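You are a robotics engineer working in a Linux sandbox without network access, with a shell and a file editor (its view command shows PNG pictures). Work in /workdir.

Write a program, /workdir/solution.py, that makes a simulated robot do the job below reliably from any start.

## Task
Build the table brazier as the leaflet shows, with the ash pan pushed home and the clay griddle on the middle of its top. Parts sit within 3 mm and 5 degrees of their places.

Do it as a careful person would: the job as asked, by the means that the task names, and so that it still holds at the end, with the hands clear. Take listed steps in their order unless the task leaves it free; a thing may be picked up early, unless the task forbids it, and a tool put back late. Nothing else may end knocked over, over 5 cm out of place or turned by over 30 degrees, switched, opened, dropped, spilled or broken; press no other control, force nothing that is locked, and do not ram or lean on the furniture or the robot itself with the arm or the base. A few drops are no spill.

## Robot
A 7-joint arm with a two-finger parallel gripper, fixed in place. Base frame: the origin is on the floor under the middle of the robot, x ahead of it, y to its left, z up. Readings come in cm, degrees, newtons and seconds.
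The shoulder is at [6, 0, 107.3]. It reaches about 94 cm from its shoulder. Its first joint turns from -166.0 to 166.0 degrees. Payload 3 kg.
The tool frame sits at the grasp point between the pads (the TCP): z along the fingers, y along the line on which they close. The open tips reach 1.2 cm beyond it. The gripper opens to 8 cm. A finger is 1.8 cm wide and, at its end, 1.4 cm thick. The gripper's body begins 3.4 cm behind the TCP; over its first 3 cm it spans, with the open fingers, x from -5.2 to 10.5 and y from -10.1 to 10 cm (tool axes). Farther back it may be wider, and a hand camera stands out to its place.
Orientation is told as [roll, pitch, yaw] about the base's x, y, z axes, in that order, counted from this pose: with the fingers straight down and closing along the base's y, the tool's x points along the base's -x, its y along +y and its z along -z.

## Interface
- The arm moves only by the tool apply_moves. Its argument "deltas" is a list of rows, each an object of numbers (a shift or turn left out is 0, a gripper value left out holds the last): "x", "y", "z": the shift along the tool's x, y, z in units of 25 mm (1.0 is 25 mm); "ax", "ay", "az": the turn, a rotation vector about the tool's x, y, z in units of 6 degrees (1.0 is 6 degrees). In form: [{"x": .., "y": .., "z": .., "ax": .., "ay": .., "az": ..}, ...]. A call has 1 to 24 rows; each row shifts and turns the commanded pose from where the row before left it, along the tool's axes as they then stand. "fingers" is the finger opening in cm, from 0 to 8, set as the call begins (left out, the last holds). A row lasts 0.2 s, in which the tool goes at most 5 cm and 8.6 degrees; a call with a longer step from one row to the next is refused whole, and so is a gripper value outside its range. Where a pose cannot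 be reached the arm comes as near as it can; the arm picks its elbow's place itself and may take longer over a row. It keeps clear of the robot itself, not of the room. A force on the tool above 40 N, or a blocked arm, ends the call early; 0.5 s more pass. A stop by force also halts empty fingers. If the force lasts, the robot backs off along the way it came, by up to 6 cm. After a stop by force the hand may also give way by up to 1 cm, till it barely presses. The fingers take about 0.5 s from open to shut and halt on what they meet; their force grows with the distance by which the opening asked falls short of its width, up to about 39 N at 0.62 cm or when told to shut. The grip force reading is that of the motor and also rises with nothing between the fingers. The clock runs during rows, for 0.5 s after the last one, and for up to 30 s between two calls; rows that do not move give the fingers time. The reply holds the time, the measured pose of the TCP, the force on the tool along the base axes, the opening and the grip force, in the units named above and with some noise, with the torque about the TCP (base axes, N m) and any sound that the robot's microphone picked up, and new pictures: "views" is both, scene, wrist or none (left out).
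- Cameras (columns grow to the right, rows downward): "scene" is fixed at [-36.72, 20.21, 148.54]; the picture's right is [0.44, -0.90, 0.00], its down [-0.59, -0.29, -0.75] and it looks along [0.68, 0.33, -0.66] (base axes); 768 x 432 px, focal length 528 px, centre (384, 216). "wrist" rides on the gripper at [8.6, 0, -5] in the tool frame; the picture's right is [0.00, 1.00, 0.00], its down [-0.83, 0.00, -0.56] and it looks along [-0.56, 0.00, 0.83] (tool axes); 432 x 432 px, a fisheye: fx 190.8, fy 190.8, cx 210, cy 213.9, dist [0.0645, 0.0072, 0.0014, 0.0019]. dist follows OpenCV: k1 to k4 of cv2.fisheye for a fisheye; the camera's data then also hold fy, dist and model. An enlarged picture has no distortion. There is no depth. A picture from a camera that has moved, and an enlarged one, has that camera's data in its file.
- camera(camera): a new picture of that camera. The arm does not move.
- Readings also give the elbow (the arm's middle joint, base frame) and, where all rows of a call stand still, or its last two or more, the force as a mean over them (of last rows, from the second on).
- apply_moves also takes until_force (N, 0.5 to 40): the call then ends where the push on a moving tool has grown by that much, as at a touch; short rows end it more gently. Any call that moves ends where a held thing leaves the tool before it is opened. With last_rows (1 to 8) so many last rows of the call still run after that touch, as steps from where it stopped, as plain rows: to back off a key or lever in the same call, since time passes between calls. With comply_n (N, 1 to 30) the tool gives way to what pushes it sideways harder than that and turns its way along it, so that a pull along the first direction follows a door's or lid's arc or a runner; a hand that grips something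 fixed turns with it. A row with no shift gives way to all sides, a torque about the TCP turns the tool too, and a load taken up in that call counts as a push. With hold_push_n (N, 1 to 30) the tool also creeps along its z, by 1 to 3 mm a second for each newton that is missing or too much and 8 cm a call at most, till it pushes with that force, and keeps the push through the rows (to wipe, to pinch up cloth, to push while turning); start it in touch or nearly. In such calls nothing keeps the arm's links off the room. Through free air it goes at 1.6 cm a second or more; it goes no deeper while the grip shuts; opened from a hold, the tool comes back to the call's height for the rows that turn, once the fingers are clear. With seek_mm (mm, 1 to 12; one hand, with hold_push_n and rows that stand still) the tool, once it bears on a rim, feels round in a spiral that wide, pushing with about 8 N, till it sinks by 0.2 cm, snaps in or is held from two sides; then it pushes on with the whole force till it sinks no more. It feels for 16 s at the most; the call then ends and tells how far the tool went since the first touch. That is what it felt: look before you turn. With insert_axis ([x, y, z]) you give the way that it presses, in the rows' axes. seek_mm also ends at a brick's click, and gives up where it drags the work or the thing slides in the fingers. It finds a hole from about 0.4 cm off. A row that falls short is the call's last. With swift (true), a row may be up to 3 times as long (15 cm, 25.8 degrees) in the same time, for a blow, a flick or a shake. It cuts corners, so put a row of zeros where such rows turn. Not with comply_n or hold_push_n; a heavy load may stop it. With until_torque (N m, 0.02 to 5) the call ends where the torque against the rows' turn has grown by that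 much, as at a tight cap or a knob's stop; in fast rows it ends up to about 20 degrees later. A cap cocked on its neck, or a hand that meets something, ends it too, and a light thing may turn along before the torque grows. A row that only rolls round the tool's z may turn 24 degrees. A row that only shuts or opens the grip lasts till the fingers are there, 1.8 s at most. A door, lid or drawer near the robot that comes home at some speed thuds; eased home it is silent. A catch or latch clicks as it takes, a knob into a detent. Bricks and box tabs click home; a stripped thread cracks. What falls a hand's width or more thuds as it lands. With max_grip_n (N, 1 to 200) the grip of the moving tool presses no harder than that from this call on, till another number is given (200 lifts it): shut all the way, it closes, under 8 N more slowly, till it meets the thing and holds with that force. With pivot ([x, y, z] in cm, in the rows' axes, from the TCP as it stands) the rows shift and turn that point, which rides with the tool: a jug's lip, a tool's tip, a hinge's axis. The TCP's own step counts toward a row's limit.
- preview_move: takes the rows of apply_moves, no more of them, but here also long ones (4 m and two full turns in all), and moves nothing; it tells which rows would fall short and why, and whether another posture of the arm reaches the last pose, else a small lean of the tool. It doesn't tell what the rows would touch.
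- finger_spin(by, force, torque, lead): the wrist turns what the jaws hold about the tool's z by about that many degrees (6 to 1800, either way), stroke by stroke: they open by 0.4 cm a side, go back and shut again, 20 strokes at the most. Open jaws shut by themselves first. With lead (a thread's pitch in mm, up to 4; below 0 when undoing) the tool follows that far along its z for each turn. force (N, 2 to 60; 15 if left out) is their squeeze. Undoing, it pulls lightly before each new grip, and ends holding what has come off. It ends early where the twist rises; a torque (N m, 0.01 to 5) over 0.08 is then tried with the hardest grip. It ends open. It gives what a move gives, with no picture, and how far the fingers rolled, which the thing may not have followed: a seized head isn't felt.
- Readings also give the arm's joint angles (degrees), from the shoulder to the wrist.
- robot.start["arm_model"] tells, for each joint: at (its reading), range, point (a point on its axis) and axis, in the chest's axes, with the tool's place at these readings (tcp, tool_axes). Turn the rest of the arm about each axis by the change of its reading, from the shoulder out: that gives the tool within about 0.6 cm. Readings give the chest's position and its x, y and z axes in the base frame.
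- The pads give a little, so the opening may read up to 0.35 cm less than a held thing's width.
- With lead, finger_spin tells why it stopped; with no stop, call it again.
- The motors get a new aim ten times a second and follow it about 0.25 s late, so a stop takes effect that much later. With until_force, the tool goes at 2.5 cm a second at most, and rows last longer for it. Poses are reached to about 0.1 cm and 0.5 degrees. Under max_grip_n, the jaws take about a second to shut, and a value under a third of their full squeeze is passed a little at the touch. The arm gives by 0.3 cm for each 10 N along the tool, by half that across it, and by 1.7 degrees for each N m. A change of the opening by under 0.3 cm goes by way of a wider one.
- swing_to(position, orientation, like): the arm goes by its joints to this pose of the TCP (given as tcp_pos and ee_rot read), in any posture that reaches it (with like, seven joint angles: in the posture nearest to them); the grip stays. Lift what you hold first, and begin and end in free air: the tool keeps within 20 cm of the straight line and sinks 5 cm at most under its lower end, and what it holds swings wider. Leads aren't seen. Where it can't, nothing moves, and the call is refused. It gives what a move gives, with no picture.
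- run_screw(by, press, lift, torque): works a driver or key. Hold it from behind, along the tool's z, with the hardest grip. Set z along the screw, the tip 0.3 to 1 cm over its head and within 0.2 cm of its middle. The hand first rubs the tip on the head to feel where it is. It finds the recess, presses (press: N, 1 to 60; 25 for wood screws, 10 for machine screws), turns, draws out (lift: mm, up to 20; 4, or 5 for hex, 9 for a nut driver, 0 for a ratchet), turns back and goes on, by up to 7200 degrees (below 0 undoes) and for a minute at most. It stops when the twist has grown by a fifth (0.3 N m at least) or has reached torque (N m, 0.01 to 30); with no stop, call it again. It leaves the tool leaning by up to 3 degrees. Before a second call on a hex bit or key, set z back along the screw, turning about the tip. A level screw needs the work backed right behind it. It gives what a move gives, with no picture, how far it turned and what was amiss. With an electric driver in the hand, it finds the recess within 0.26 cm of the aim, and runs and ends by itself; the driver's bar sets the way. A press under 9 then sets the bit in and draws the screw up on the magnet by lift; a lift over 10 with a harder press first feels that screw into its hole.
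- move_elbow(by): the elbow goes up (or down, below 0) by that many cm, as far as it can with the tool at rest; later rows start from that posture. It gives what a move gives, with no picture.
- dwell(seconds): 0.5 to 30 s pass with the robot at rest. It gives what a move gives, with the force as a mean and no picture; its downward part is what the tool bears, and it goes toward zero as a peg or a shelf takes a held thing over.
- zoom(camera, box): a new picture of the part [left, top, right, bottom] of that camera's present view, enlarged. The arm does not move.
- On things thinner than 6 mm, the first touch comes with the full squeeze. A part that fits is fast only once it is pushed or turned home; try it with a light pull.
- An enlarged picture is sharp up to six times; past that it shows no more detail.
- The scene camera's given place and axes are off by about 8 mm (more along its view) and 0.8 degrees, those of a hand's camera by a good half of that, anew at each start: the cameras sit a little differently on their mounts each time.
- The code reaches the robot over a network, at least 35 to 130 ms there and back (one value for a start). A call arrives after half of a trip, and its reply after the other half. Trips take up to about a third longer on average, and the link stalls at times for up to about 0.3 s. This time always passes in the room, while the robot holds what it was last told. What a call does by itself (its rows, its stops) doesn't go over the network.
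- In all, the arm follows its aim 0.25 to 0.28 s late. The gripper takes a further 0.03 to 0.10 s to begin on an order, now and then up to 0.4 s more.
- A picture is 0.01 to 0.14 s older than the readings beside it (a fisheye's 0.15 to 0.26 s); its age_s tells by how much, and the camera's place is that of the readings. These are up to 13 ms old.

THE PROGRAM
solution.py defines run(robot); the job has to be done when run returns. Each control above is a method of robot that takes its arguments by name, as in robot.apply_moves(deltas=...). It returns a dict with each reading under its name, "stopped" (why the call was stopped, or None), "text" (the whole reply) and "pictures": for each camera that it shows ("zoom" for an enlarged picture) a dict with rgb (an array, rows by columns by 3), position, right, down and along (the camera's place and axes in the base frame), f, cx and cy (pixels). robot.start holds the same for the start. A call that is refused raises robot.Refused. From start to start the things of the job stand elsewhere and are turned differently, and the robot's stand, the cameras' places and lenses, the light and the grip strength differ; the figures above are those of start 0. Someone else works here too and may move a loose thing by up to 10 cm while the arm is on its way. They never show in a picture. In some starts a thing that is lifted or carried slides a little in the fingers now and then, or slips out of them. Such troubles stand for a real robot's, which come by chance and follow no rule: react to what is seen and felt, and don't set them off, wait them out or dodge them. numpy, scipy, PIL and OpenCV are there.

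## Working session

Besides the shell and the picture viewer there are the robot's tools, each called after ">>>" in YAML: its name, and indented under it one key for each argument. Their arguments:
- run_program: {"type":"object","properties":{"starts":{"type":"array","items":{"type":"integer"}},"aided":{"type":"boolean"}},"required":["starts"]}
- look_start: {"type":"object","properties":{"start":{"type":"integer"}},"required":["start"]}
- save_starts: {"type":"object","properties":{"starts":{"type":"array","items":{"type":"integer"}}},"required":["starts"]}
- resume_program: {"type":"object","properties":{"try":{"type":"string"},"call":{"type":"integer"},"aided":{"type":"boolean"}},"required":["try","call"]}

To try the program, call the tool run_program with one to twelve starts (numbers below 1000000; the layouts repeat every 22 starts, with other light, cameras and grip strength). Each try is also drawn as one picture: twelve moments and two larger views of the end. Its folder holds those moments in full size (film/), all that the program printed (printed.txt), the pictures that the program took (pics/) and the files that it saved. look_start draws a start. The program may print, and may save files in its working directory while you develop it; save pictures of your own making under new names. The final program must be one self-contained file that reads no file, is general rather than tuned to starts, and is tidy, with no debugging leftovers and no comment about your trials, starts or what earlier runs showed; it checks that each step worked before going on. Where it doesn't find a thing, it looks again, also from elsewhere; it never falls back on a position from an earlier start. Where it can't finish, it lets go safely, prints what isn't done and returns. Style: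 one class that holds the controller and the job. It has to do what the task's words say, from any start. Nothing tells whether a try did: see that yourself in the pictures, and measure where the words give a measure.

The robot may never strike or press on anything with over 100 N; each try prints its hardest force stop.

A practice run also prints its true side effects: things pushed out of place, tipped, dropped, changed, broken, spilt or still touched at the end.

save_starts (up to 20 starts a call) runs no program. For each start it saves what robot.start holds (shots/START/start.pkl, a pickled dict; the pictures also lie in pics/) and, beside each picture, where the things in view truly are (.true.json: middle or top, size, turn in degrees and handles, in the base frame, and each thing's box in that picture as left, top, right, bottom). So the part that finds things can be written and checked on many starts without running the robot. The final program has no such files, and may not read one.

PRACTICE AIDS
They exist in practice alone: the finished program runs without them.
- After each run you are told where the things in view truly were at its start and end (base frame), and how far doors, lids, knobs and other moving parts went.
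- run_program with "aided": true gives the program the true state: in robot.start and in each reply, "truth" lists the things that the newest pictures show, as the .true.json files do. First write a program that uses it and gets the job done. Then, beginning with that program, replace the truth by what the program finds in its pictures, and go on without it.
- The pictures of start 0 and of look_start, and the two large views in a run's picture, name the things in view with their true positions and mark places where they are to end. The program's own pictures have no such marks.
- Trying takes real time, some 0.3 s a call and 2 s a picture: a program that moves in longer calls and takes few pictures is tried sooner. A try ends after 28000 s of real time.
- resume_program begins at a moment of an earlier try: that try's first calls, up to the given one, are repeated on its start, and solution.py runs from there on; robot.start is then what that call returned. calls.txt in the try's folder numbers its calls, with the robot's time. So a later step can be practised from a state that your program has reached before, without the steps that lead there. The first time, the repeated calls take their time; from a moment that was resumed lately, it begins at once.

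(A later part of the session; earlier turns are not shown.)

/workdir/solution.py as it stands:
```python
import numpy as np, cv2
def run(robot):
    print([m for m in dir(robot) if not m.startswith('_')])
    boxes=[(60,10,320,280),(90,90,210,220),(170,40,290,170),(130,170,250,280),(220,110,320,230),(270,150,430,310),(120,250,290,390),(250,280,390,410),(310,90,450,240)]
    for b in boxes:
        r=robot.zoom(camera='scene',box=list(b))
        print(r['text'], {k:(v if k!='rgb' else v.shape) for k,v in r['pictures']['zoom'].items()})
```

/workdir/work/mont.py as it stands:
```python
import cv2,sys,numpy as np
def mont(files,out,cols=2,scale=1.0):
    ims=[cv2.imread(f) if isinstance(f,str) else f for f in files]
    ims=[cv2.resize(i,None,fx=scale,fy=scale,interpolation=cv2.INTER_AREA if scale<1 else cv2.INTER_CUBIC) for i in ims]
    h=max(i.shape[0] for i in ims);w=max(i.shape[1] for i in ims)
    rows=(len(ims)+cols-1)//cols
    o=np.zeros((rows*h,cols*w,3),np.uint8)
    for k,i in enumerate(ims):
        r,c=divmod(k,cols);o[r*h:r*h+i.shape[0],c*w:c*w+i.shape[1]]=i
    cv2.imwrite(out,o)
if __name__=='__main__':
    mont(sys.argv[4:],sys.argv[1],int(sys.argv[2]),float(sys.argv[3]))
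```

View /workdir/work/m1.png

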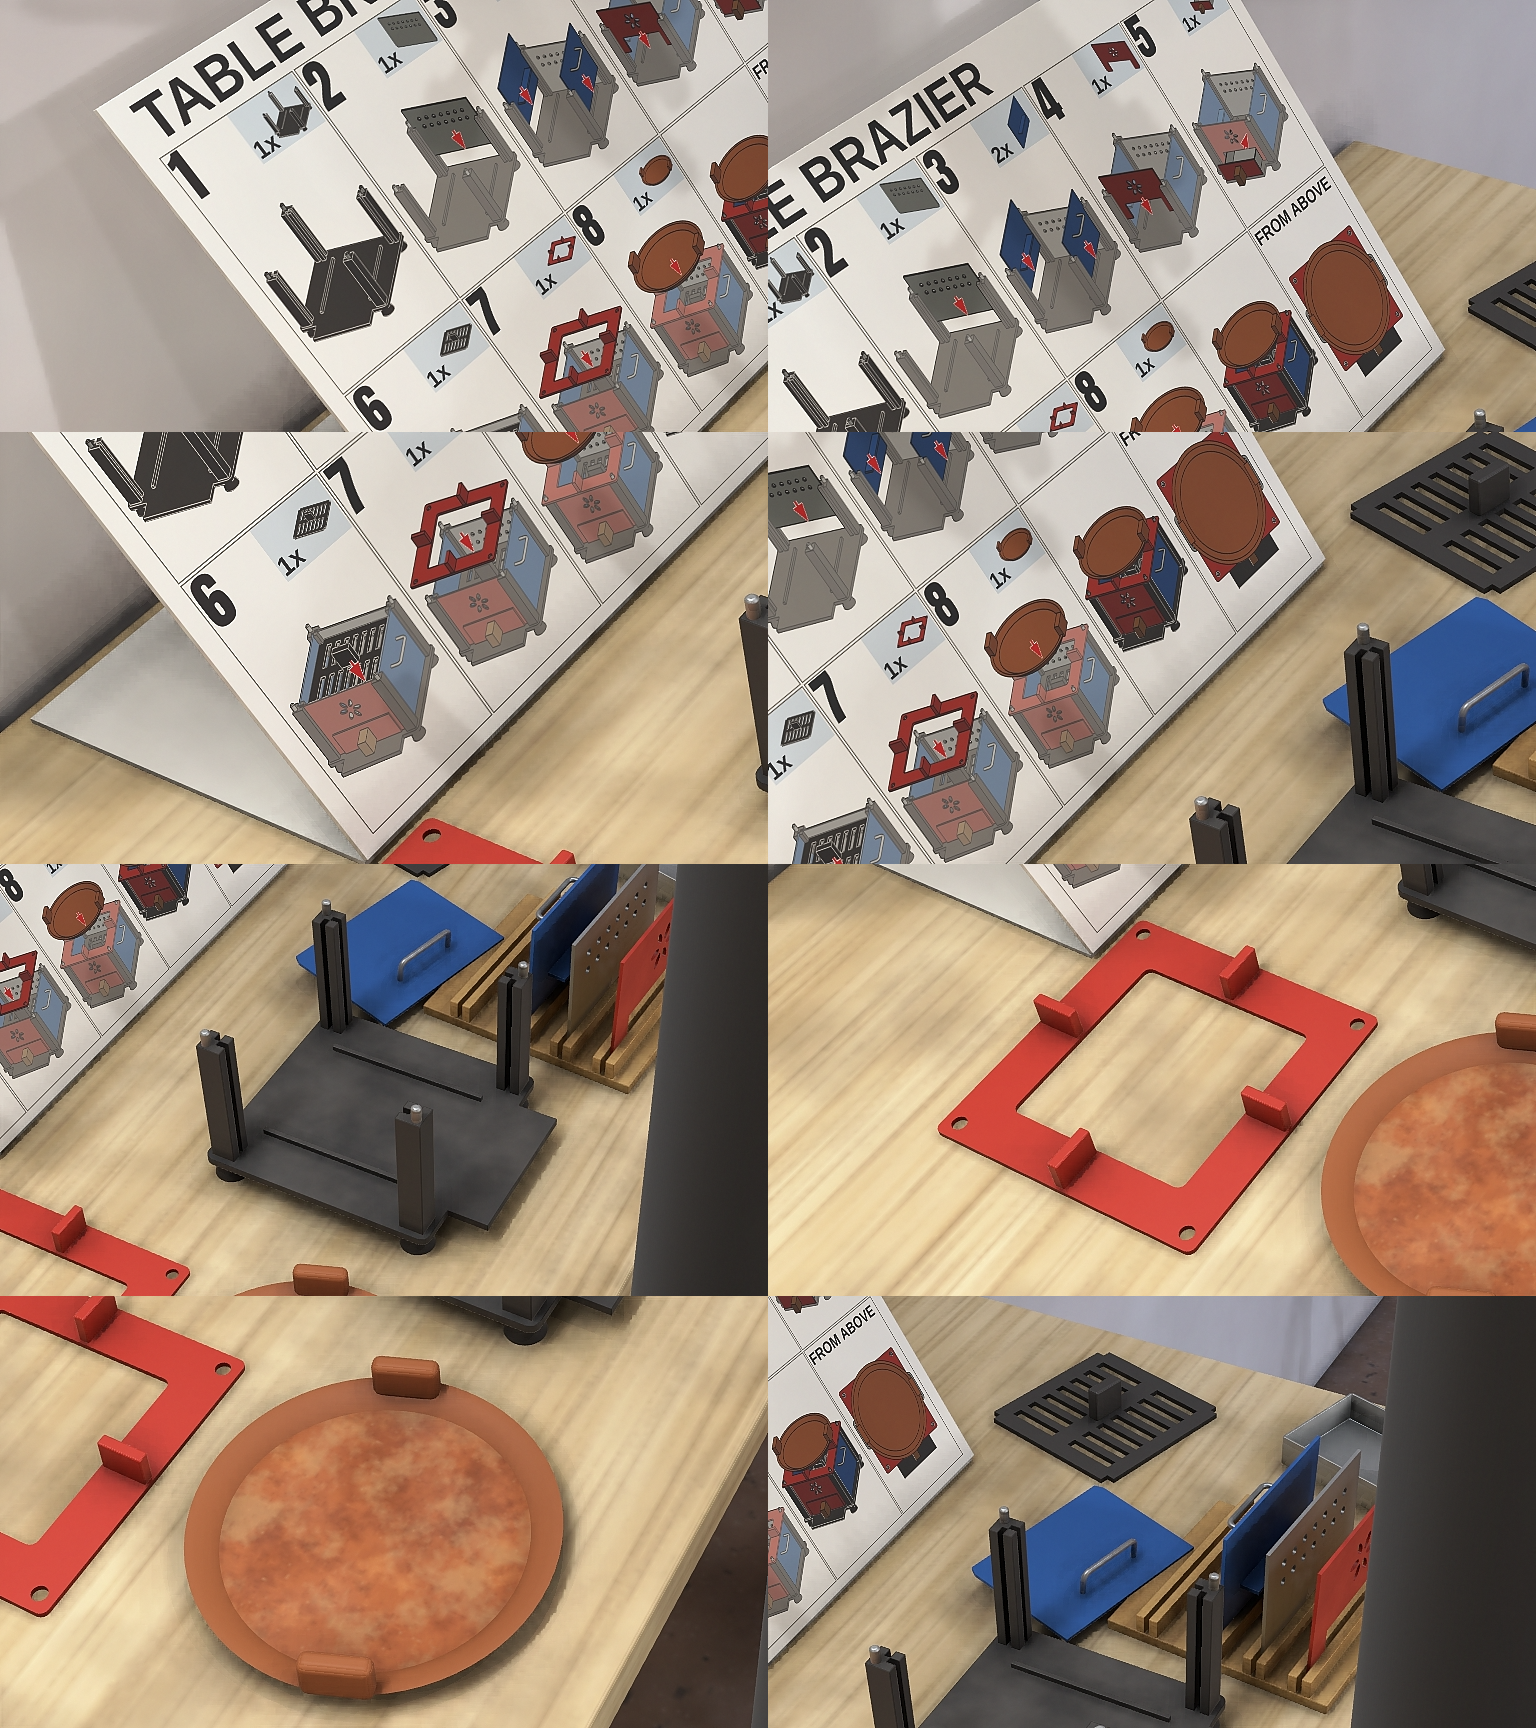

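View /workdir/runs/002_start3/film.png

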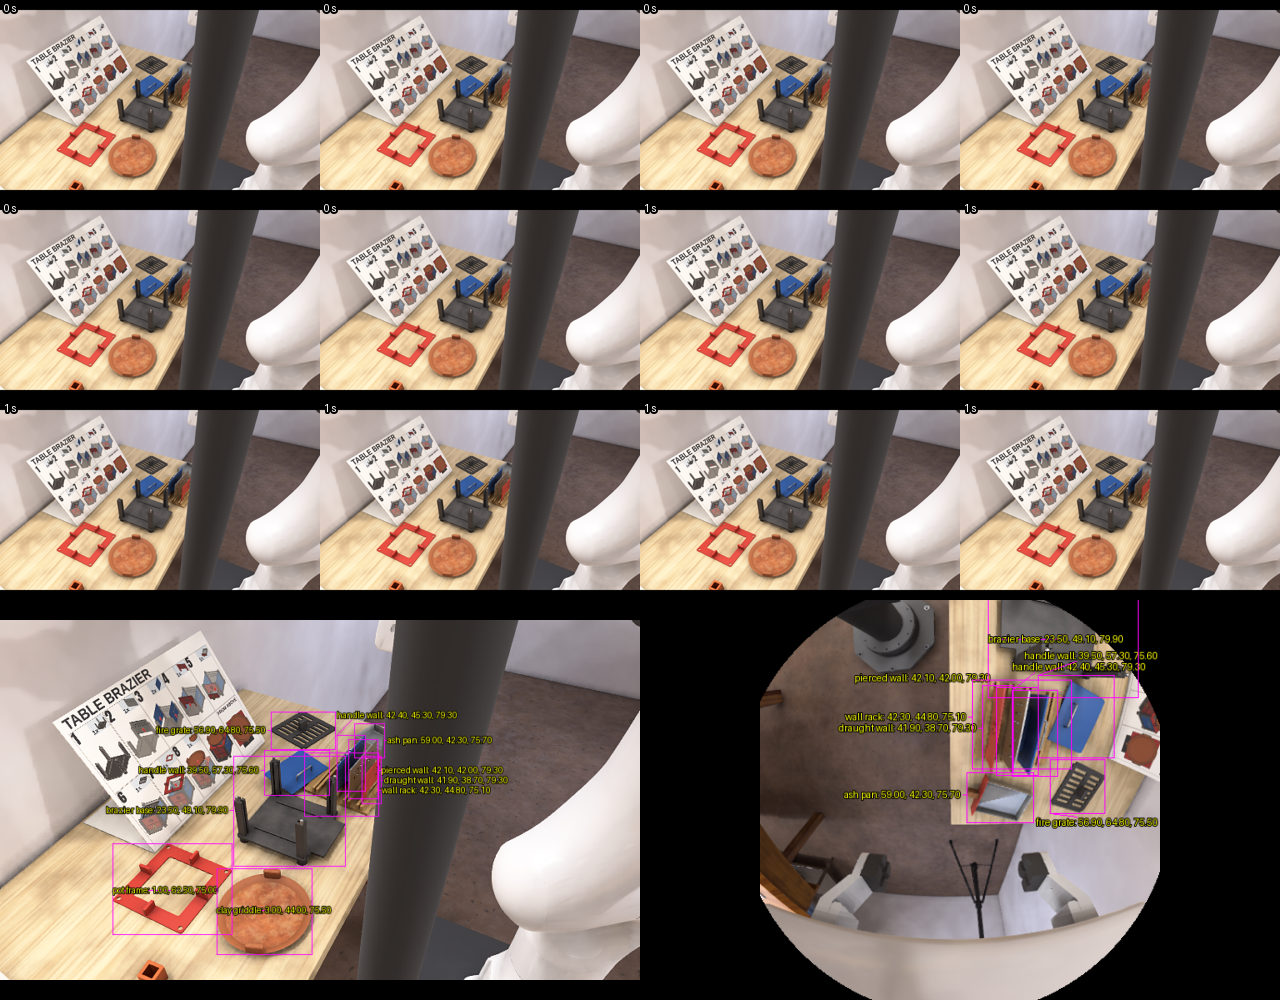

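```bash
cd /workdir; cat > work/crops.py <<'E'
import json,cv2,numpy as np,sys
sys.path.insert(0,'work')
from mont import mont
ims=[]
for s in range(22):
    t=json.load(open(f'shots/{s}/pics/000_scene.true.json'))
    im=cv2.imread(f'shots/{s}/pics/000_scene.png')
    b=np.array([x['box'] for x in t['things'] if 'box' in x and any(k in x['name'] for k in ('wall','ash','grate','base'))])
    l,tp,r,bt=b[:,0].min()-8,b[:,1].min()-8,b[:,2].max()+8,b[:,3].max()+8
    c=im[max(tp,0):bt,max(l,0):r]
    k=min(380/c.shape[1],330/c.shape[0])
    c=cv2.resize(c,None,fx=k,fy=k,interpolation=cv2.INTER_CUBIC)
    cv2.putText(c,str(s),(5,25),0,1,(0,255,0),2)
    ims.append(c)
mont(ims[7:22]+[ims[4]],'work/m1.png',4)
E
python3 work/crops.py
python3 - <<'E'
import json,pickle
for s in range(28):
    t=json.load(open(f'/workdir/shots/{s}/pics/000_scene.true.json'))['things']+json.load(open(f'/workdir/shots/{s}/pics/000_wrist.true.json'))['things']
    seen=set()
    print(s,end=' ')
    for x in t:
        k=(x['name'],tuple(x['centre']))
        if k in seen: continue
        seen.add(k)
        if x['name'] in('handle wall','wall rack','brazier base','ash pan'): print(x['name'].split()[0][:4],x['centre'],x['yaw'],x['tilt'],end='; ')
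    print()
print(set(x['name'] for s in range(28) for x in json.load(open(f'/workdir/shots/{s}/pics/000_scene.true.json'))['things']))
print([x for x in json.load(open(f'/workdir/shots/18/pics/000_scene.true.json'))['things'] if 'braz' in x['name']])
E
```

```text
0 hand [43.5, 50.8, 79.3] -9.0 2; hand [36.1, 67.9, 75.5] -96.0 105; ash [60.7, 46.4, 75.7] -4.0 0; wall [43.5, 50.3, 75.1] -9.0 0; braz [23.5, 54.1, 79.9] 0.0 0; 
1 hand [48.0, 56.4, 75.5] -115.0 105; hand [51.7, 43.9, 79.3] -3.0 2; ash [69.6, 36.3, 75.7] -6.0 0; 
2 hand [44.5, 59.5, 75.5] -52.0 105; hand [47.9, 48.6, 79.3] -4.0 2; ash [63.4, 40.8, 75.7] 173.0 0; braz [28.5, 49.1, 79.9] 0.0 0; wall [47.5, 43.6, 75.1] -4.0 0; 
3 hand [42.4, 45.3, 79.3] -4.0 2; hand [39.5, 57.3, 75.6] -15.0 96; ash [59.0, 42.3, 75.7] -17.0 0; wall [42.3, 44.8, 75.1] -4.0 0; braz [23.5, 49.1, 79.9] 0.0 0; 
4 hand [31.1, 58.2, 75.5] -168.0 105; hand [42.8, 29.0, 75.8] 38.0 111; ash [58.5, 41.1, 75.7] 0.0 0; wall [43.0, 40.0, 75.1] 0.0 0; 
5 hand [61.1, 6.7, 79.3] -44.0 2; hand [72.8, 18.9, 75.5] -99.0 105; ash [74.0, -3.1, 75.7] -36.0 0; braz [51.4, 25.2, 79.9] -45.0 0; wall [60.8, 6.4, 75.1] -44.0 0; 
6 hand [65.8, 49.1, 75.5] -162.0 105; hand [51.4, 52.7, 75.6] 128.0 104; ash [70.3, 34.0, 75.7] -28.0 0; braz [33.5, 44.1, 79.9] 0.0 0; wall [52.1, 40.3, 75.1] -7.0 0; 
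7 hand [45.5, 57.2, 75.5] -50.0 105; hand [48.3, 41.9, 79.3] -2.0 2; ash [63.4, 39.7, 75.7] -1.0 0; braz [28.5, 44.1, 79.9] 0.0 0; 
8 hand [42.8, 56.7, 75.9] 88.0 90; hand [48.7, 52.0, 76.0] -111.0 92; ash [64.5, 46.7, 75.7] 12.0 0; wall [46.5, 39.4, 75.1] 2.0 0; braz [28.5, 44.1, 79.9] 0.0 0; 
9 hand [40.9, 59.4, 75.5] 157.0 105; hand [41.3, 47.4, 79.3] 1.0 2; ash [58.5, 45.9, 75.7] 10.0 0; wall [41.3, 42.3, 75.1] 1.0 0; 
10 hand [75.9, 11.4, 75.5] 148.0 105; hand [59.2, 8.0, 79.3] -34.0 2; ash [70.1, -6.2, 75.7] -45.0 0; braz [47.8, 21.7, 79.9] -45.0 0; 
11 hand [52.3, 37.4, 79.3] -3.0 2; hand [53.0, 56.4, 75.5] 153.0 105; ash [68.2, 36.7, 75.7] 169.0 0; wall [52.3, 36.9, 75.1] -3.0 0; braz [33.5, 44.1, 79.9] 0.0 0; 
12 hand [41.7, 54.6, 75.5] -169.0 105; hand [41.5, 42.6, 79.3] 4.0 2; ash [58.9, 38.5, 75.7] -25.0 0; braz [23.5, 44.1, 79.9] 0.0 0; wall [41.8, 37.6, 75.1] 4.0 0; 
13 hand [48.8, 42.6, 79.3] -3.0 2; hand [49.0, 47.2, 79.3] -3.0 2; ash [64.9, 47.0, 75.7] -8.0 0; braz [28.5, 49.1, 79.9] 0.0 0; 
14 hand [57.2, 40.3, 79.3] -6.0 2; hand [40.7, 58.7, 75.5] -179.0 105; ash [72.3, 37.3, 75.7] 177.0 0; braz [33.5, 44.1, 79.9] 0.0 0; wall [57.2, 39.8, 75.1] -6.0 0; 
15 hand [60.9, 9.0, 79.3] -52.0 2; hand [76.1, 12.4, 75.5] -45.0 105; ash [72.2, -6.4, 75.7] -41.0 0; wall [60.5, 8.8, 75.1] -52.0 0; 
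16 hand [60.8, 7.9, 79.3] -35.0 2; hand [70.1, 20.1, 75.5] -99.0 105; ash [72.1, -3.8, 75.7] -39.0 0; braz [51.4, 25.2, 79.9] -45.0 0; 
17 hand [48.2, 45.2, 79.3] -8.0 2; hand [42.0, 58.6, 75.5] -98.0 105; ash [65.6, 45.0, 75.7] 7.0 0; braz [28.5, 49.1, 79.9] 0.0 0; 
18 hand [52.9, 51.7, 79.3] 0.0 2; hand [34.8, 70.0, 75.5] -167.0 105; ash [70.0, 47.8, 75.7] -27.0 0; braz [33.5, 54.1, 79.9] 0.0 0; wall [52.9, 51.2, 75.1] 0.0 0; 
19 hand [59.2, 4.4, 79.3] -51.0 2; hand [67.5, 18.4, 75.5] -60.0 105; ash [69.0, -8.8, 75.7] -43.0 0; braz [47.8, 21.7, 79.9] -45.0 0; wall [58.8, 4.2, 75.1] -51.0 0; 
20 hand [57.8, 36.3, 75.8] -34.0 81; hand [45.7, 60.5, 75.5] -42.0 105; ash [71.6, 23.4, 75.7] -63.0 0; wall [50.1, 29.0, 75.1] -40.0 0; 
21 hand [47.3, 49.5, 79.3] 178.0 1; hand [40.7, 65.5, 75.5] -77.0 105; ash [64.5, 47.9, 75.7] -147.0 0; braz [28.5, 54.1, 79.9] 0.0 0; 
22 hand [43.5, 50.8, 79.3] -9.0 2; hand [36.1, 67.9, 75.5] -96.0 105; ash [60.7, 46.4, 75.7] -4.0 0; braz [23.5, 54.1, 79.9] 0.0 0; wall [43.5, 50.3, 75.1] -9.0 0; 
23 hand [48.0, 56.4, 75.5] -115.0 105; hand [51.7, 43.9, 79.3] -3.0 2; ash [69.6, 36.3, 75.7] -6.0 0; braz [33.5, 44.1, 79.9] 0.0 0; 
24 hand [44.5, 59.5, 75.5] -52.0 105; hand [47.8, 48.6, 79.3] -4.0 2; ash [63.4, 40.8, 75.7] 173.0 0; wall [47.5, 43.6, 75.1] -4.0 0; braz [28.5, 49.1, 79.9] 0.0 0; 
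25 hand [42.4, 45.3, 79.3] -4.0 2; hand [39.5, 57.3, 75.6] -15.0 96; ash [59.0, 42.3, 75.7] -17.0 0; braz [23.5, 49.1, 79.9] 0.0 0; 
26 hand [31.1, 58.2, 75.5] -168.0 105; hand [42.8, 29.0, 75.8] 38.0 111; ash [58.5, 41.1, 75.7] 0.0 0; braz [23.5, 44.1, 79.9] 0.0 0; wall [43.0, 40.0, 75.1] 0.0 0; 
27 hand [61.1, 6.7, 79.3] -44.0 2; hand [72.8, 18.9, 75.5] -99.0 105; ash [74.0, -3.1, 75.7] -36.0 0; wall [60.8, 6.4, 75.1] -44.0 0; braz [51.4, 25.2, 79.9] -45.0 0; 
{'brazier base', 'column sleeve', 'clay griddle', 'hinge pin', 'fire grate', 'pot frame', 'ring bracket', 'draught wall', 'hinge fork', 'brazier leaflet', 'pierced wall', 'handle wall', 'ash pan', 'wall rack'}
[{'name': 'brazier base', 'centre': [33.5, 54.1, 79.9], 'size': [15.6, 18.3, 11.9], 'yaw': 0.0, 'tilt': 0, 'foot_top_z': [74.0, 85.9], 'box': [338, 155, 424, 245]}, {'name': 'brazier leaflet', 'centre': [36.5, 85.4, 87.3], 'size': [42.0, 19.3, 26.5], 'yaw': 0.0, 'tilt': 0, 'foot_top_z': [74.0, 100.5], 'box': [417, 52, 588, 254]}]
```

View /workdir/work/m1.png

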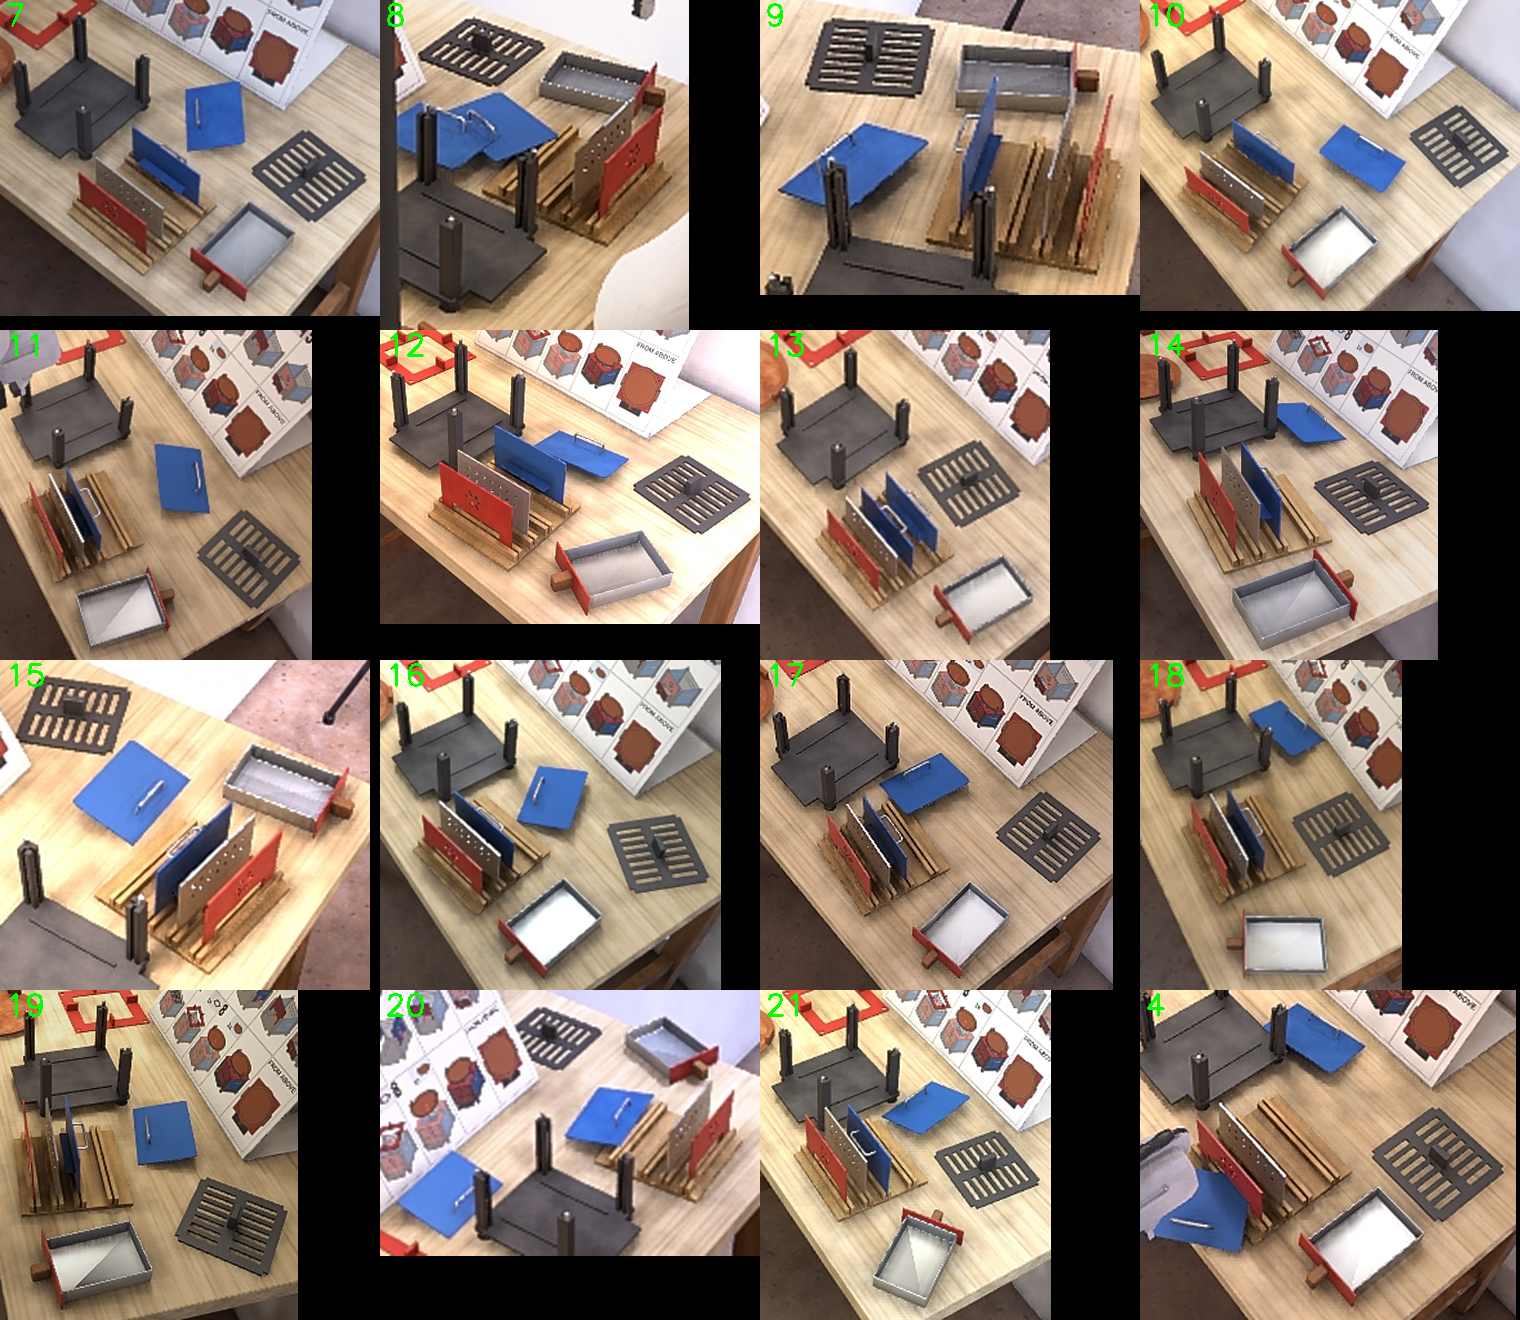

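```bash
cd /workdir; cat > work/lib0.py <<'E'
import numpy as np, cv2, pickle
from scipy.spatial.transform import Rotation as Rot
R0=np.diag([-1.,1,-1])
def rpy2R(e): return Rot.from_euler('xyz',e,degrees=True).as_matrix()@R0
def R2rpy(R): return Rot.from_matrix(R@R0).as_euler('xyz',degrees=True)
def rot(ax,deg): return Rot.from_rotvec(np.radians(deg)*np.array(ax,float)/np.linalg.norm(ax)).as_matrix()
def project(pic,P):
    d=np.atleast_2d(P)-pic['position']
    x,y,z=d@pic['right'],d@pic['down'],d@pic['along']
    if pic.get('model')=='fisheye':
        r=np.hypot(x,y);t=np.arctan2(r,z);k=pic['dist']
        td=t*(1+k[0]*t**2+k[1]*t**4+k[2]*t**6+k[3]*t**8)
        s=pic['f']*td/np.maximum(r,1e-9)
    else: s=pic['f']/z
    return np.stack([pic['cx']+s*x,pic['cy']+s*y],-1)
class X:
    def __init__(s,robot):
        s.r=robot; s.last=robot.start; s.log=[]; s.sync()
    def sync(s):
        s.p=np.array(s.last['tcp_pos']); s.R=rpy2R(s.last['ee_rot'])
    def keep(s,r,tag=''):
        for k,v in r.get('pictures',{}).items():
            s.log.append(dict(v,kind=k,tag=tag,tcp=np.array(s.last['tcp_pos']),rpy=np.array(s.last['ee_rot']),grip=s.last['grip_width']))
    def go(s,p,R=None,step=4.0,astep=8.0,still=0,tag='',**kw):
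        R=s.R if R is None else R; p=np.array(p,float)
        rv=Rot.from_matrix(s.R.T@R).as_rotvec()
        n=int(max(1,np.ceil(np.linalg.norm(p-s.p)/step),np.ceil(np.degrees(np.linalg.norm(rv))/astep)))
        rows=[];Rc=s.R.copy()
        for i in range(n):
            d=Rc.T@(p-s.p)/n/2.5;a=np.degrees(rv)/n/6
            rows.append(dict(zip(('x','y','z','ax','ay','az'),map(float,(*d,*a)))))
            Rc=Rc@Rot.from_rotvec(rv/n).as_matrix()
        rows+=[{'x':0.0}]*still
        while rows:
            k=dict(kw)
            if len(rows)>24: k.pop('views',None)
            s.last=s.r.apply_moves(deltas=rows[:24],**k); rows=rows[24:]
            if s.last['stopped']: break
        s.keep(s.last,tag)
        m=np.array(s.last['tcp_pos']);e=np.degrees(Rot.from_matrix(rpy2R(s.last['ee_rot'])@R.T).as_rotvec())
        print(tag,'t',s.last['t'],'to',p.round(2),'err',(m-p).round(2),e.round(2),'F',s.last['ft_force'],s.last['wrist_torque'],'g',s.last['grip_width'],s.last['grasp_force'],'q',s.last['joint angles'],s.last['stopped'] or '')
        s.p,s.R=p,R
        if s.last['stopped']: s.sync()
        return s.last
    def pic(s,tag=''):
        r=s.r.camera(camera='wrist'); s.keep(r,tag); s.wp=r['pictures']['wrist']; return s.wp
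    def zoom(s,P,half,tag=''):
        u,v=project(s.wp,np.array(P,float))[0]
        try:
            r=s.r.zoom(camera='wrist',box=[int(u-half),int(v-half),int(u+half),int(v+half)]); s.keep(r,tag)
        except s.r.Refused as e: print('refused',tag,u,v,e)
    def aim(s,target,dist,yaw,pitch,off=0):
        "camera looks at target from dist, heading yaw, pitch below horizontal"
        R=rot([0,0,1],yaw)@rot([0,1,0],pitch-55.8+off)@R0
        d=rot([0,0,1],yaw)@np.array([np.cos(np.radians(pitch)),0,-np.sin(np.radians(pitch))])
        c=np.array(target)-d*dist
        return c-R@np.array([8.6,0,-5]),R
    def save(s,name='log.pkl'): pickle.dump(s.log,open(name,'wb'))
E
cat > work/e1.py <<'E'
def run(robot):
    x=X(robot)
    T={t['name']:t for t in robot.start['truth']} if isinstance(robot.start['truth'],list) else robot.start['truth']
    print(robot.start['truth'])
    B=np.array([28.5,49.1+1.35,74])
    x.go(x.p+[0,0,4])
    for k,(yaw,pitch,dist) in enumerate([(90,90,20),(90,50,24),(0,50,24),(135,55,24),(180,55,24),(45,65,22)]):
        p,R=x.aim(B+[0,0,8],dist,yaw,pitch,-10)
        x.go(p,R,still=2,tag=f'v{k}')
        x.pic(f'v{k}')
        x.zoom(B+[0,0,6],110,f'v{k}')
        for sx,sy in ((1,1),(-1,1),(1,-1),(-1,-1)):
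            x.zoom(B+[6.6*sx,6.6*sy,10.5],36,f'v{k}')
    print(x.last['text'])
    x.save()
E
cat work/lib0.py work/e1.py > solution.py
```

```text
(no output)
```

>>> run_program:
  starts: [13]
  aided: true

```text
start 13: the program ran to its end; ended at 24 s after 43 calls; force stops 0; side effects: none; picture: runs/004_start13/film.png
truly, at the start (base frame, cm): pierced wall middle [48.6, 39.4, 79.3], turned -3.0 degrees; handle wall middle [48.8, 42.6, 79.3], turned -3.0 degrees; handle wall middle [49.0, 47.2, 79.3], turned -3.0 degrees; draught wall middle [48.5, 36.1, 79.3], turned -3.0 degrees; ash pan middle [64.9, 47.0, 75.7], turned -8.0 degrees; fire grate middle [48.1, 60.4, 75.5], turned 82.0 degrees; pot frame middle [6.0, 62.5, 75.0], turned 0.0 degrees; clay griddle middle [8.0, 44.0, 75.5], turned 20.0 degrees; hinge fork middle [-15.7, 42.5, 76.8], turned 0.0 degrees; ring bracket middle [-16.1, 52.6, 75.7], turned 4.0 degrees; column sleeve middle [-25.0, 43.5, 77.7], turned 0.0 degrees; hinge pin middle [-35.0, 40.7, 74.9], turned 0.0 degrees; brazier base middle [28.5, 49.1, 79.9], turned 0.0 degrees
truly, at the end (base frame, cm): pierced wall middle [48.6, 39.4, 79.3], turned -3.0 degrees; handle wall middle [48.8, 42.6, 79.3], turned -3.0 degrees; handle wall middle [49.0, 47.2, 79.3], turned -3.0 degrees; draught wall middle [48.5, 36.1, 79.3], turned -3.0 degrees; ash pan middle [64.9, 47.0, 75.7], turned -8.0 degrees; fire grate middle [48.1, 60.4, 75.5], turned 82.0 degrees; pot frame middle [6.0, 62.5, 75.0], turned 0.0 degrees; clay griddle middle [8.0, 44.0, 75.5], turned 20.0 degrees; brazier base middle [28.5, 49.1, 79.9], turned 0.0 degrees; wall rack middle [48.8, 42.2, 75.1], turned -3.0 degrees; brazier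 leaflet middle [31.5, 80.4, 87.3], turned 0.0 degrees
, 'yaw': 0.0, 'tilt': 0, 'foot_top_z': [74.0, 76.1]}, {'name': 'clay griddle', 'centre': [8.0, 44.0, 75.5], 'size': [16.6, 16.3, 3.0], 'yaw': 20.0, 'tilt': 0, 'foot_top_z': [74.0, 77.0]}, {'name': 'hinge fork', 'centre': [-15.7, 42.5, 76.8], 'size': [3.6, 3.0, 5.5], 'yaw': 0.0, 'tilt': 0, 'foot_top_z': [74.0, 79.5]}, {'name': 'ring bracket', 'centre': [-16.1, 52.6, 75.7], 'size': [14.2, 9.5, 3.4], 'yaw': 4.0, 'tilt': 0, 'foot_top_z': [74.0, 77.4]}, {'name': 'column sleeve', 'centre': [-25.0, 43.5, 77.7], 'size': [2.7, 2.7, 7.4], 'yaw': 0.0, 'tilt': 0, 'foot_top_z': [74.0, 81.4]}, {'name': 'hinge pin', 'centre': [-35.0, 40.7, 74.9], 'size': [2.1, 5.8, 1.8], 'yaw': 0.0, 'tilt': 0, 'foot_top_z': [74.0, 75.8]}, {'name': 'brazier base', 'centre': [28.5, 49.1, 79.9], 'size': [15.6, 18.3, 11.9], 'yaw': 0.0, 'tilt': 0, 'foot_top_z': [74.0, 85.9]}]
 t 0.9 to [ -3.67  41.26 105.59] err [-0.06 -0.01  0.1 ] [0. 0. 0.] F [-0.3, -0.5, 0.3] [-0.03, -0.01, 0.01] g 7.99 0.0 q [65.5, -25.3, 35.6, 142.1, 16.7, 60.0, 89.9] 
v0 t 4.3 to [28.5  56.24 93.91] err [-0.05 -0.16 -0.05] [-0.1   0.18  0.12] F [0.3, 0.2, 0.0] [0.0, -0.01, 0.04] g 7.99 0.1 q [53.9, 33.2, 20.6, 90.7, -17.8, 82.3, -10.2] 
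v1 t 7.2 to [28.5  44.66 97.92] err [-0.01 -0.06  0.01] [-0.1   0.1   0.23] F [0.8, -0.4, 0.4] [0.01, 0.0, 0.03] g 7.99 0.0 q [39.4, -6.0, 23.5, 144.2, 20.2, 28.8, -43.8] 
v2 t 11.1 to [22.71 50.45 97.92] err [-0.11  0.1   0.1 ] [ 0.19 -0.1   0.05] F [0.8, -0.2, 0.4] [-0.02, 0.03, -0.02] g 7.99 0.0 q [33.9, 3.5, 41.5, 130.9, -25.3, 45.0, 93.0] 
v3 t 16.1 to [31.6  47.35 98.36] err [-0.05 -0.04  0.01] [ 0.21  0.07 -0.02] F [0.0, -0.3, -0.1] [-0.04, 0.02, -0.02] g 7.99 0.1 q [25.4, 4.2, 34.1, 129.0, 11.7, 45.3, -83.7] 
v4 t 18.9 to [32.88 50.45 98.36] err [-0.03  0.08  0.  ] [ 0.1  -0.1   0.08] F [0.7, -0.5, 0.4] [-0.01, -0.01, -0.05] g 7.99 0.0 q [25.1, 15.2, 36.4, 115.0, 0.5, 57.8, -119.5] 
v5 t 23.8 to [28.06 50.01 97.06] err [ 0.02  0.04 -0.03] [-0.14  0.   -0.2 ] F [-0.3, 0.7, -0.3] [0.0, 0.02, 0.01] g 7.99 0.2 q [40.4, 7.5, 26.2, 126.1, -5.0, 46.6, 25.0] 
t: 23.8
tcp_pos: [28.08, 50.05, 97.03]
ee_rot: [-0.1, -0.7, 44.8]
ft_force: [-0.3, 0.7, -0.3]
mean force: [0.16, 0.04, 0.56]
wrist_torque: [0.0, 0.02, 0.01]
grip_width: 7.99
grasp_force: 0.2
joint angles: [40.4, 7.5, 26.2, 126.1, -5.0, 46.6, 25.0]
elbow: [12.61, 10.1, 137.58]
joints allow a turn about the tool's z of: [90.0, -270.0]
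chest position: [0.01, -0.01, 107.3]
chest axes: [[1.0, 0.0, 0.0], [0.0, 1.0, 0.0], [0.0, 0.0, 1.0]]
```

```bash
cd /workdir; ls runs/004_start13 runs/004_start13/pics | head -30; cd runs/004_start13/pics; cat 003_zoom.json; python3 /workdir/work/mont.py /workdir/work/m1.png 4 1 $(ls 0*.png | grep -v 000_ | head -12)
```

```text
runs/004_start13:
calls.txt
film
film.png
log.pkl
pics
printed.txt
solution.py

runs/004_start13/pics:
000_scene.json
000_scene.png
000_wrist.json
000_wrist.png
003_wrist.json
003_wrist.png
004_zoom.json
004_zoom.png
005_zoom.json
005_zoom.png
006_zoom.json
006_zoom.png
007_zoom.json
007_zoom.png
008_zoom.json
008_zoom.png
011_wrist.json
011_wrist.png
012_zoom.json
012_zoom.pngcat: 003_zoom.json: No such file or directory
```

View /workdir/work/m1.png

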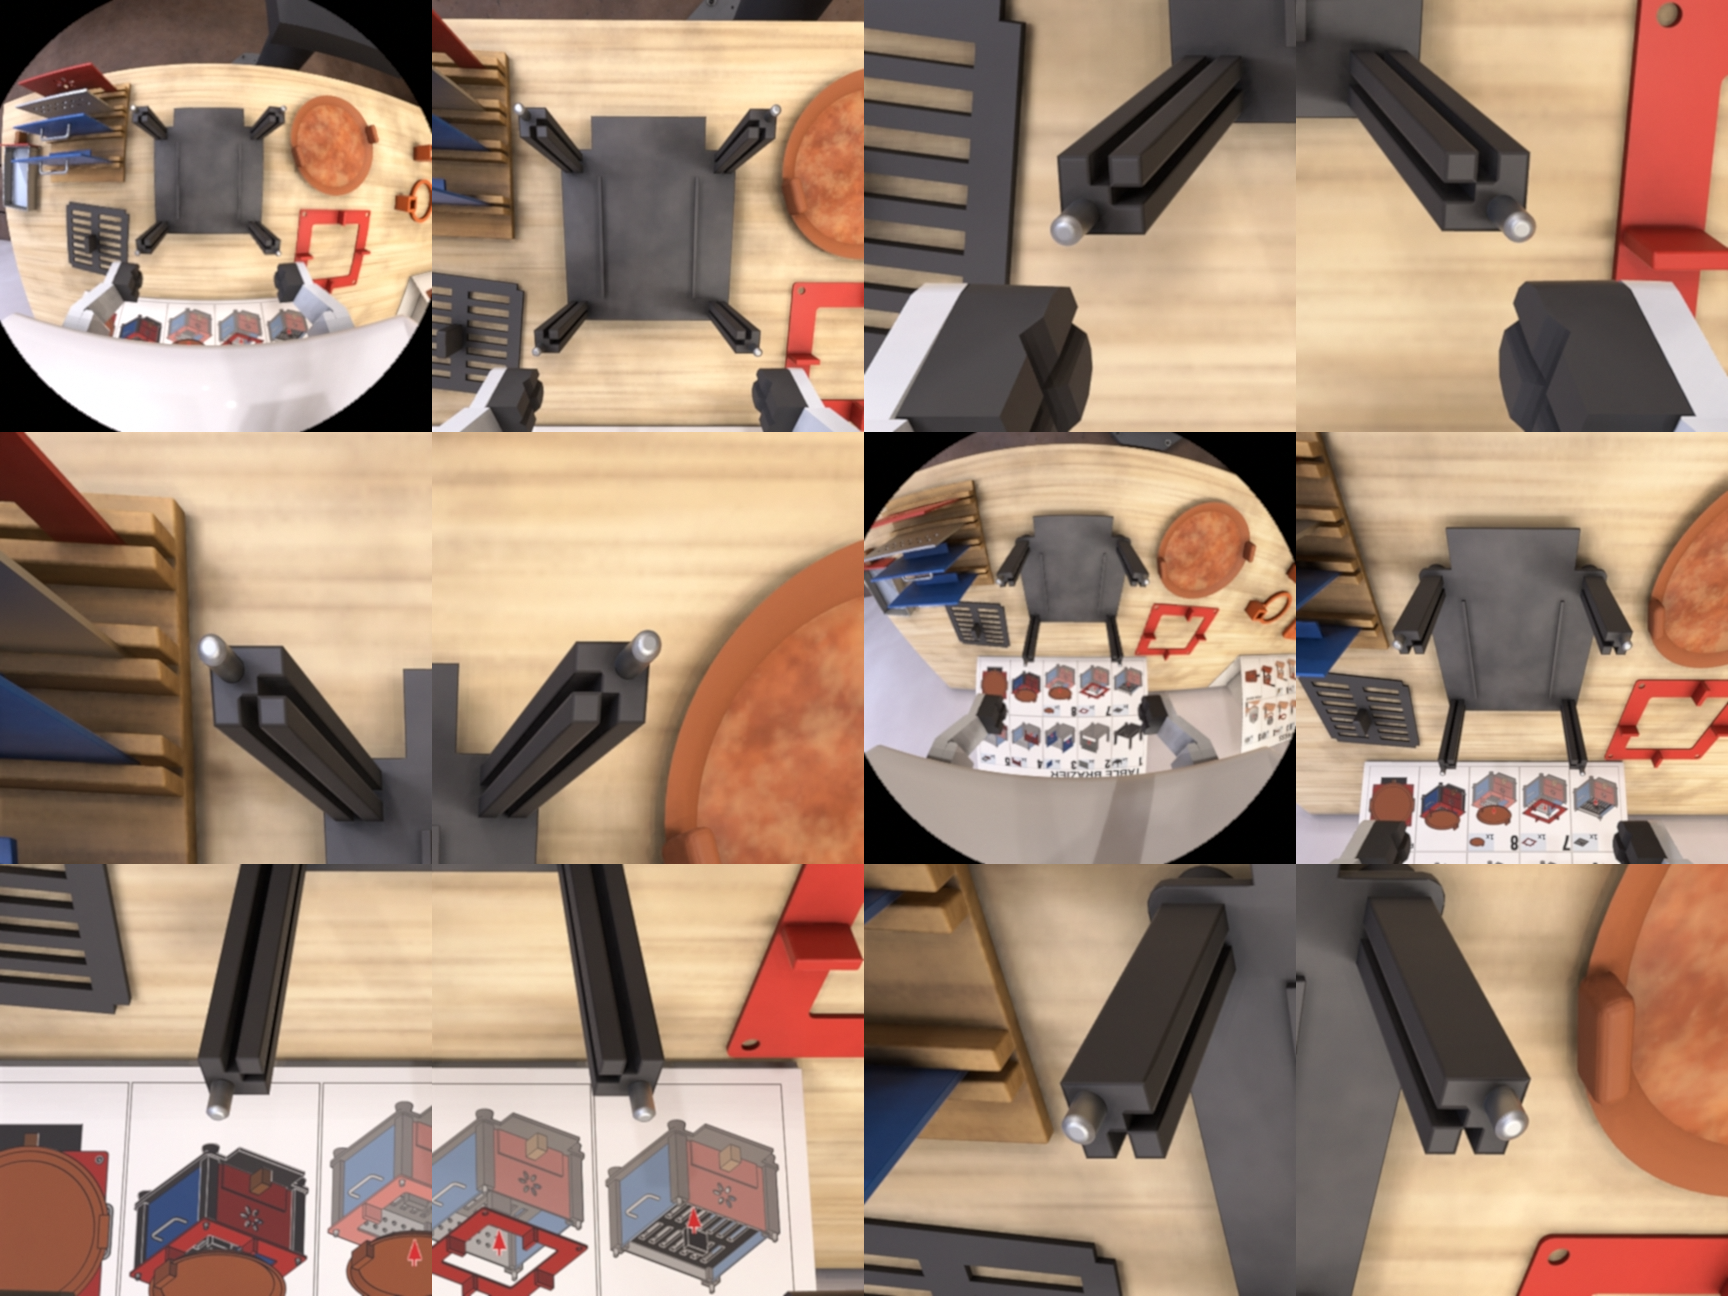

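```bash
cd /workdir; cat runs/004_start13/pics/00{3_wrist,4_zoom,5_zoom,7_zoom}.json; cat > work/e1.py <<'E'
def run(robot):
    x=X(robot)
    x.go(x.p+[0,0,2])
    G=[('grid',[2.8,48.9,75.5],[(90,80,21),(20,45,25)],95),
       ('frame',[1,67.5,75],[(90,80,20),(45,50,24)],95),
       ('wall',[36.1,67.9,75.5],[(90,85,19),(85,45,26),(0,55,24),(180,55,24)],75),
       ('grate',[57.2,72,75.5],[(75,85,18),(45,50,22)],85),
       ('pan',[60.7,46.4,75.5],[(90,85,18),(90,40,20),(0,45,24),(180,50,20)],85),
       ('rack',[43.5,48.3,79],[(90,85,20),(80,25,24),(-10,50,24),(-80,45,22)],95),
       ('base',[23.5,54.1,78],[(90,20,30)],70)]
    for name,c,vs,h in G:
        for k,(yaw,pitch,dist) in enumerate(vs):
            p,R=x.aim(c,dist,yaw,pitch,-10)
            x.go([x.p[0],x.p[1],max(x.p[2],95)])
            x.go([p[0],p[1],max(p[2],95)],R)
            x.go(p,R,still=2,tag=f'{name}{k}')
            x.pic(f'{name}{k}')
            x.zoom(c,h,f'{name}{k}')
    x.save()
E
cat work/lib0.py work/e1.py > solution.py
```

```text
{"position": [28.48, 50.38, 102.01], "right": [-1.0, -0.0027, 0.0023], "down": [-0.0022, 0.9849, 0.1733], "along": [-0.0027, 0.1733, -0.9849], "f": 190.8, "cx": 210.0, "cy": 213.9, "fy": 190.8, "dist": [0.0645, 0.0072, 0.0014, 0.0019], "model": "fisheye", "age_s": 0.184}{"position": [28.47, 50.38, 102.01], "right": [-1.0, -0.0025, 0.0023], "down": [-0.0021, 0.9849, 0.1734], "along": [-0.0026, 0.1734, -0.9849], "f": 284.8, "cx": 218.2, "cy": 289.9, "age_s": 0.192}{"position": [28.47, 50.38, 102.01], "right": [-1.0, -0.0024, 0.0023], "down": [-0.002, 0.9848, 0.1735], "along": [-0.0026, 0.1735, -0.9848], "f": 967.4, "cx": 589.9, "cy": 20.3, "age_s": 0.192}{"position": [28.47, 50.38, 102.01], "right": [-1.0, -0.0023, 0.0023], "down": [-0.0018, 0.9848, 0.1736],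 "along": [-0.0026, 0.1736, -0.9848], "f": 759.3, "cx": 562.3, "cy": 701.0, "age_s": 0.193}
```

>>> run_program:
  starts: [0]
  aided: true

```text
start 0: the program ran to its end; ended at 109 s after 96 calls; force stops 0; side effects: none; picture: runs/005_start0/film.png
truly, at the start (base frame, cm): pierced wall middle [43.0, 47.6, 79.3], turned -9.0 degrees; handle wall middle [43.5, 50.8, 79.3], turned -9.0 degrees; handle wall middle [36.1, 67.9, 75.5], turned -96.0 degrees; draught wall middle [42.5, 44.3, 79.3], turned -9.0 degrees; ash pan middle [60.7, 46.4, 75.7], turned -4.0 degrees; fire grate middle [57.2, 72.0, 75.5], turned 166.0 degrees; pot frame middle [1.0, 67.5, 75.0], turned 0.0 degrees; clay griddle middle [2.8, 48.9, 75.5], turned 21.0 degrees; wall rack middle [43.5, 50.3, 75.1], turned -9.0 degrees; brazier base middle [23.5, 54.1, 79.9], turned 0.0 degrees
truly, at the end (base frame, cm): pierced wall middle [43.0, 47.6, 79.3], turned -9.0 degrees; handle wall middle [43.5, 50.8, 79.3], turned -9.0 degrees; handle wall middle [36.1, 67.9, 75.5], turned -96.0 degrees; draught wall middle [42.5, 44.3, 79.3], turned -9.0 degrees; ash pan middle [60.7, 46.4, 75.7], turned -4.0 degrees; fire grate middle [57.2, 72.0, 75.5], turned 166.0 degrees; pot frame middle [1.0, 67.5, 75.0], turned 0.0 degrees; clay griddle middle [2.8, 48.9, 75.5], turned 21.0 degrees; brazier base middle [23.5, 54.1, 79.9], turned 0.0 degrees; wall rack middle [43.5, 50.3, 75.1], turned -9.0 degrees; brazier leaflet middle [26.5, 85.4, 87.3], turned 0.0 degrees
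41.5, 50.6, 17.4, 53.1, -1.4, 89.3, -21.2] 
rack0 t 84.5 to [43.5  53.03 91.37] err [4.98 6.96 4.82] [ 14.66  13.69 -16.7 ] F [-0.1, -0.4, 0.1] [-0.03, -0.02, 0.02] g 7.98 0.0 q [42.3, 52.7, 17.4, 54.4, -1.6, 85.8, -21.1] 
refused rack0 183.3406037100884 80.40639301541484 -14 is not a number from 0 to 432
 t 85.6 to [43.5  53.03 95.  ] err [5.6  5.93 4.5 ] [ 14.75  13.69 -16.59] F [-0.5, -0.4, -0.1] [-0.01, -0.02, 0.0] g 7.98 0.1 q [41.5, 50.7, 17.5, 53.1, -1.4, 89.3, -21.5] 
 t 88.7 to [41.42 36.51 95.  ] err [0.69 7.78 1.6 ] [ 14.82  13.65 -16.53] F [-0.4, -0.2, -1.4] [-0.03, 0.01, 0.01] g 7.98 0.0 q [-2.5, 10.7, 54.4, 132.6, 111.8, 16.9, -114.7] 
rack1 t 90.9 to [41.42 36.51 90.98] err [-0.02  8.8   1.88] [ 14.82  13.65 -16.53] F [-0.9, -0.2, -0.3] [0.02, 0.0, 0.01] g 7.98 0.0 q [3.3, 18.1, 49.5, 129.5, 122.6, 14.7, -129.2] 
 t 92.1 to [41.42 36.51 95.  ] err [0.8  7.67 1.54] [ 14.78  13.76 -16.58] F [0.7, -0.2, 0.5] [0.0, 0.03, 0.03] g 7.98 0.1 q [-4.2, 11.3, 56.0, 132.6, 111.6, 16.5, -114.9] 
 t 96.3 to [37.8  49.31 95.  ] err [4.94 7.66 5.33] [ 14.38  13.6  -16.49] F [0.9, 0.0, 0.1] [0.01, 0.03, 0.0] g 7.98 0.1 q [74.2, 22.8, -19.6, 101.6, 13.4, 48.6, 76.4] 
rack2 t 97.5 to [37.8  49.31 94.92] err [5.01 7.71 5.32] [ 14.37  13.61 -16.39] F [0.1, -1.1, -0.5] [-0.02, -0.01, -0.01] g 7.98 0.1 q [74.1, 22.9, -19.5, 101.5, 13.5, 48.4, 76.2] 
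 t 98.5 to [37.8  49.31 95.  ] err [5.04 7.72 5.36] [ 14.46  13.58 -16.38] F [0.7, 0.0, -0.3] [0.0, 0.01, 0.0] g 7.98 0.1 q [74.1, 22.8, -19.6, 101.4, 13.4, 48.5, 76.3] 
 t 101.9 to [42.5  53.95 95.  ] err [5.51 5.73 5.09] [16.2  12.98 -8.24] F [0.5, -1.1, 0.2] [-0.01, -0.01, 0.0] g 7.98 0.0 q [85.8, 74.0, -86.5, 53.8, 77.5, 107.8, 118.4] 
rack3 t 103.9 to [42.5  53.95 92.94] err [4.94 6.37 5.2 ] [16.2  12.98 -8.24] F [0.9, 0.4, 0.1] [0.01, -0.03, -0.01] g 7.98 0.1 q [86.9, 75.0, -85.3, 55.1, 77.6, 106.0, 118.6] 
 t 104.9 to [42.5  53.95 95.  ] err [5.29 5.88 5.13] [16.3  13.   -8.23] F [-0.1, -0.3, 0.2] [0.0, 0.02, -0.01] g 7.98 0.0 q [86.0, 73.4, -85.5, 54.0, 76.5, 107.3, 118.6] 
 t 107.7 to [23.5  35.49 95.  ] err [14.28 17.01  5.03] [  2.65  43.04 -92.94] F [0.5, 0.4, 1.0] [0.01, 0.02, 0.05] g 7.98 0.1 q [140.1, 82.5, -95.8, 124.3, 95.3, 63.5, 29.7] 
base0 t 109.2 to [23.5  35.49 90.94] err [12.67 18.9   5.91] [  2.64  43.15 -93.03] F [-0.4, -0.2, -0.1] [0.01, 0.01, -0.02] g 7.98 0.0 q [140.9, 89.0, -93.9, 123.1, 100.2, 65.1, 33.0] 
refused base0 71.99837496297732 25.8236669744922 -44 is not a number from 0 to 432
```

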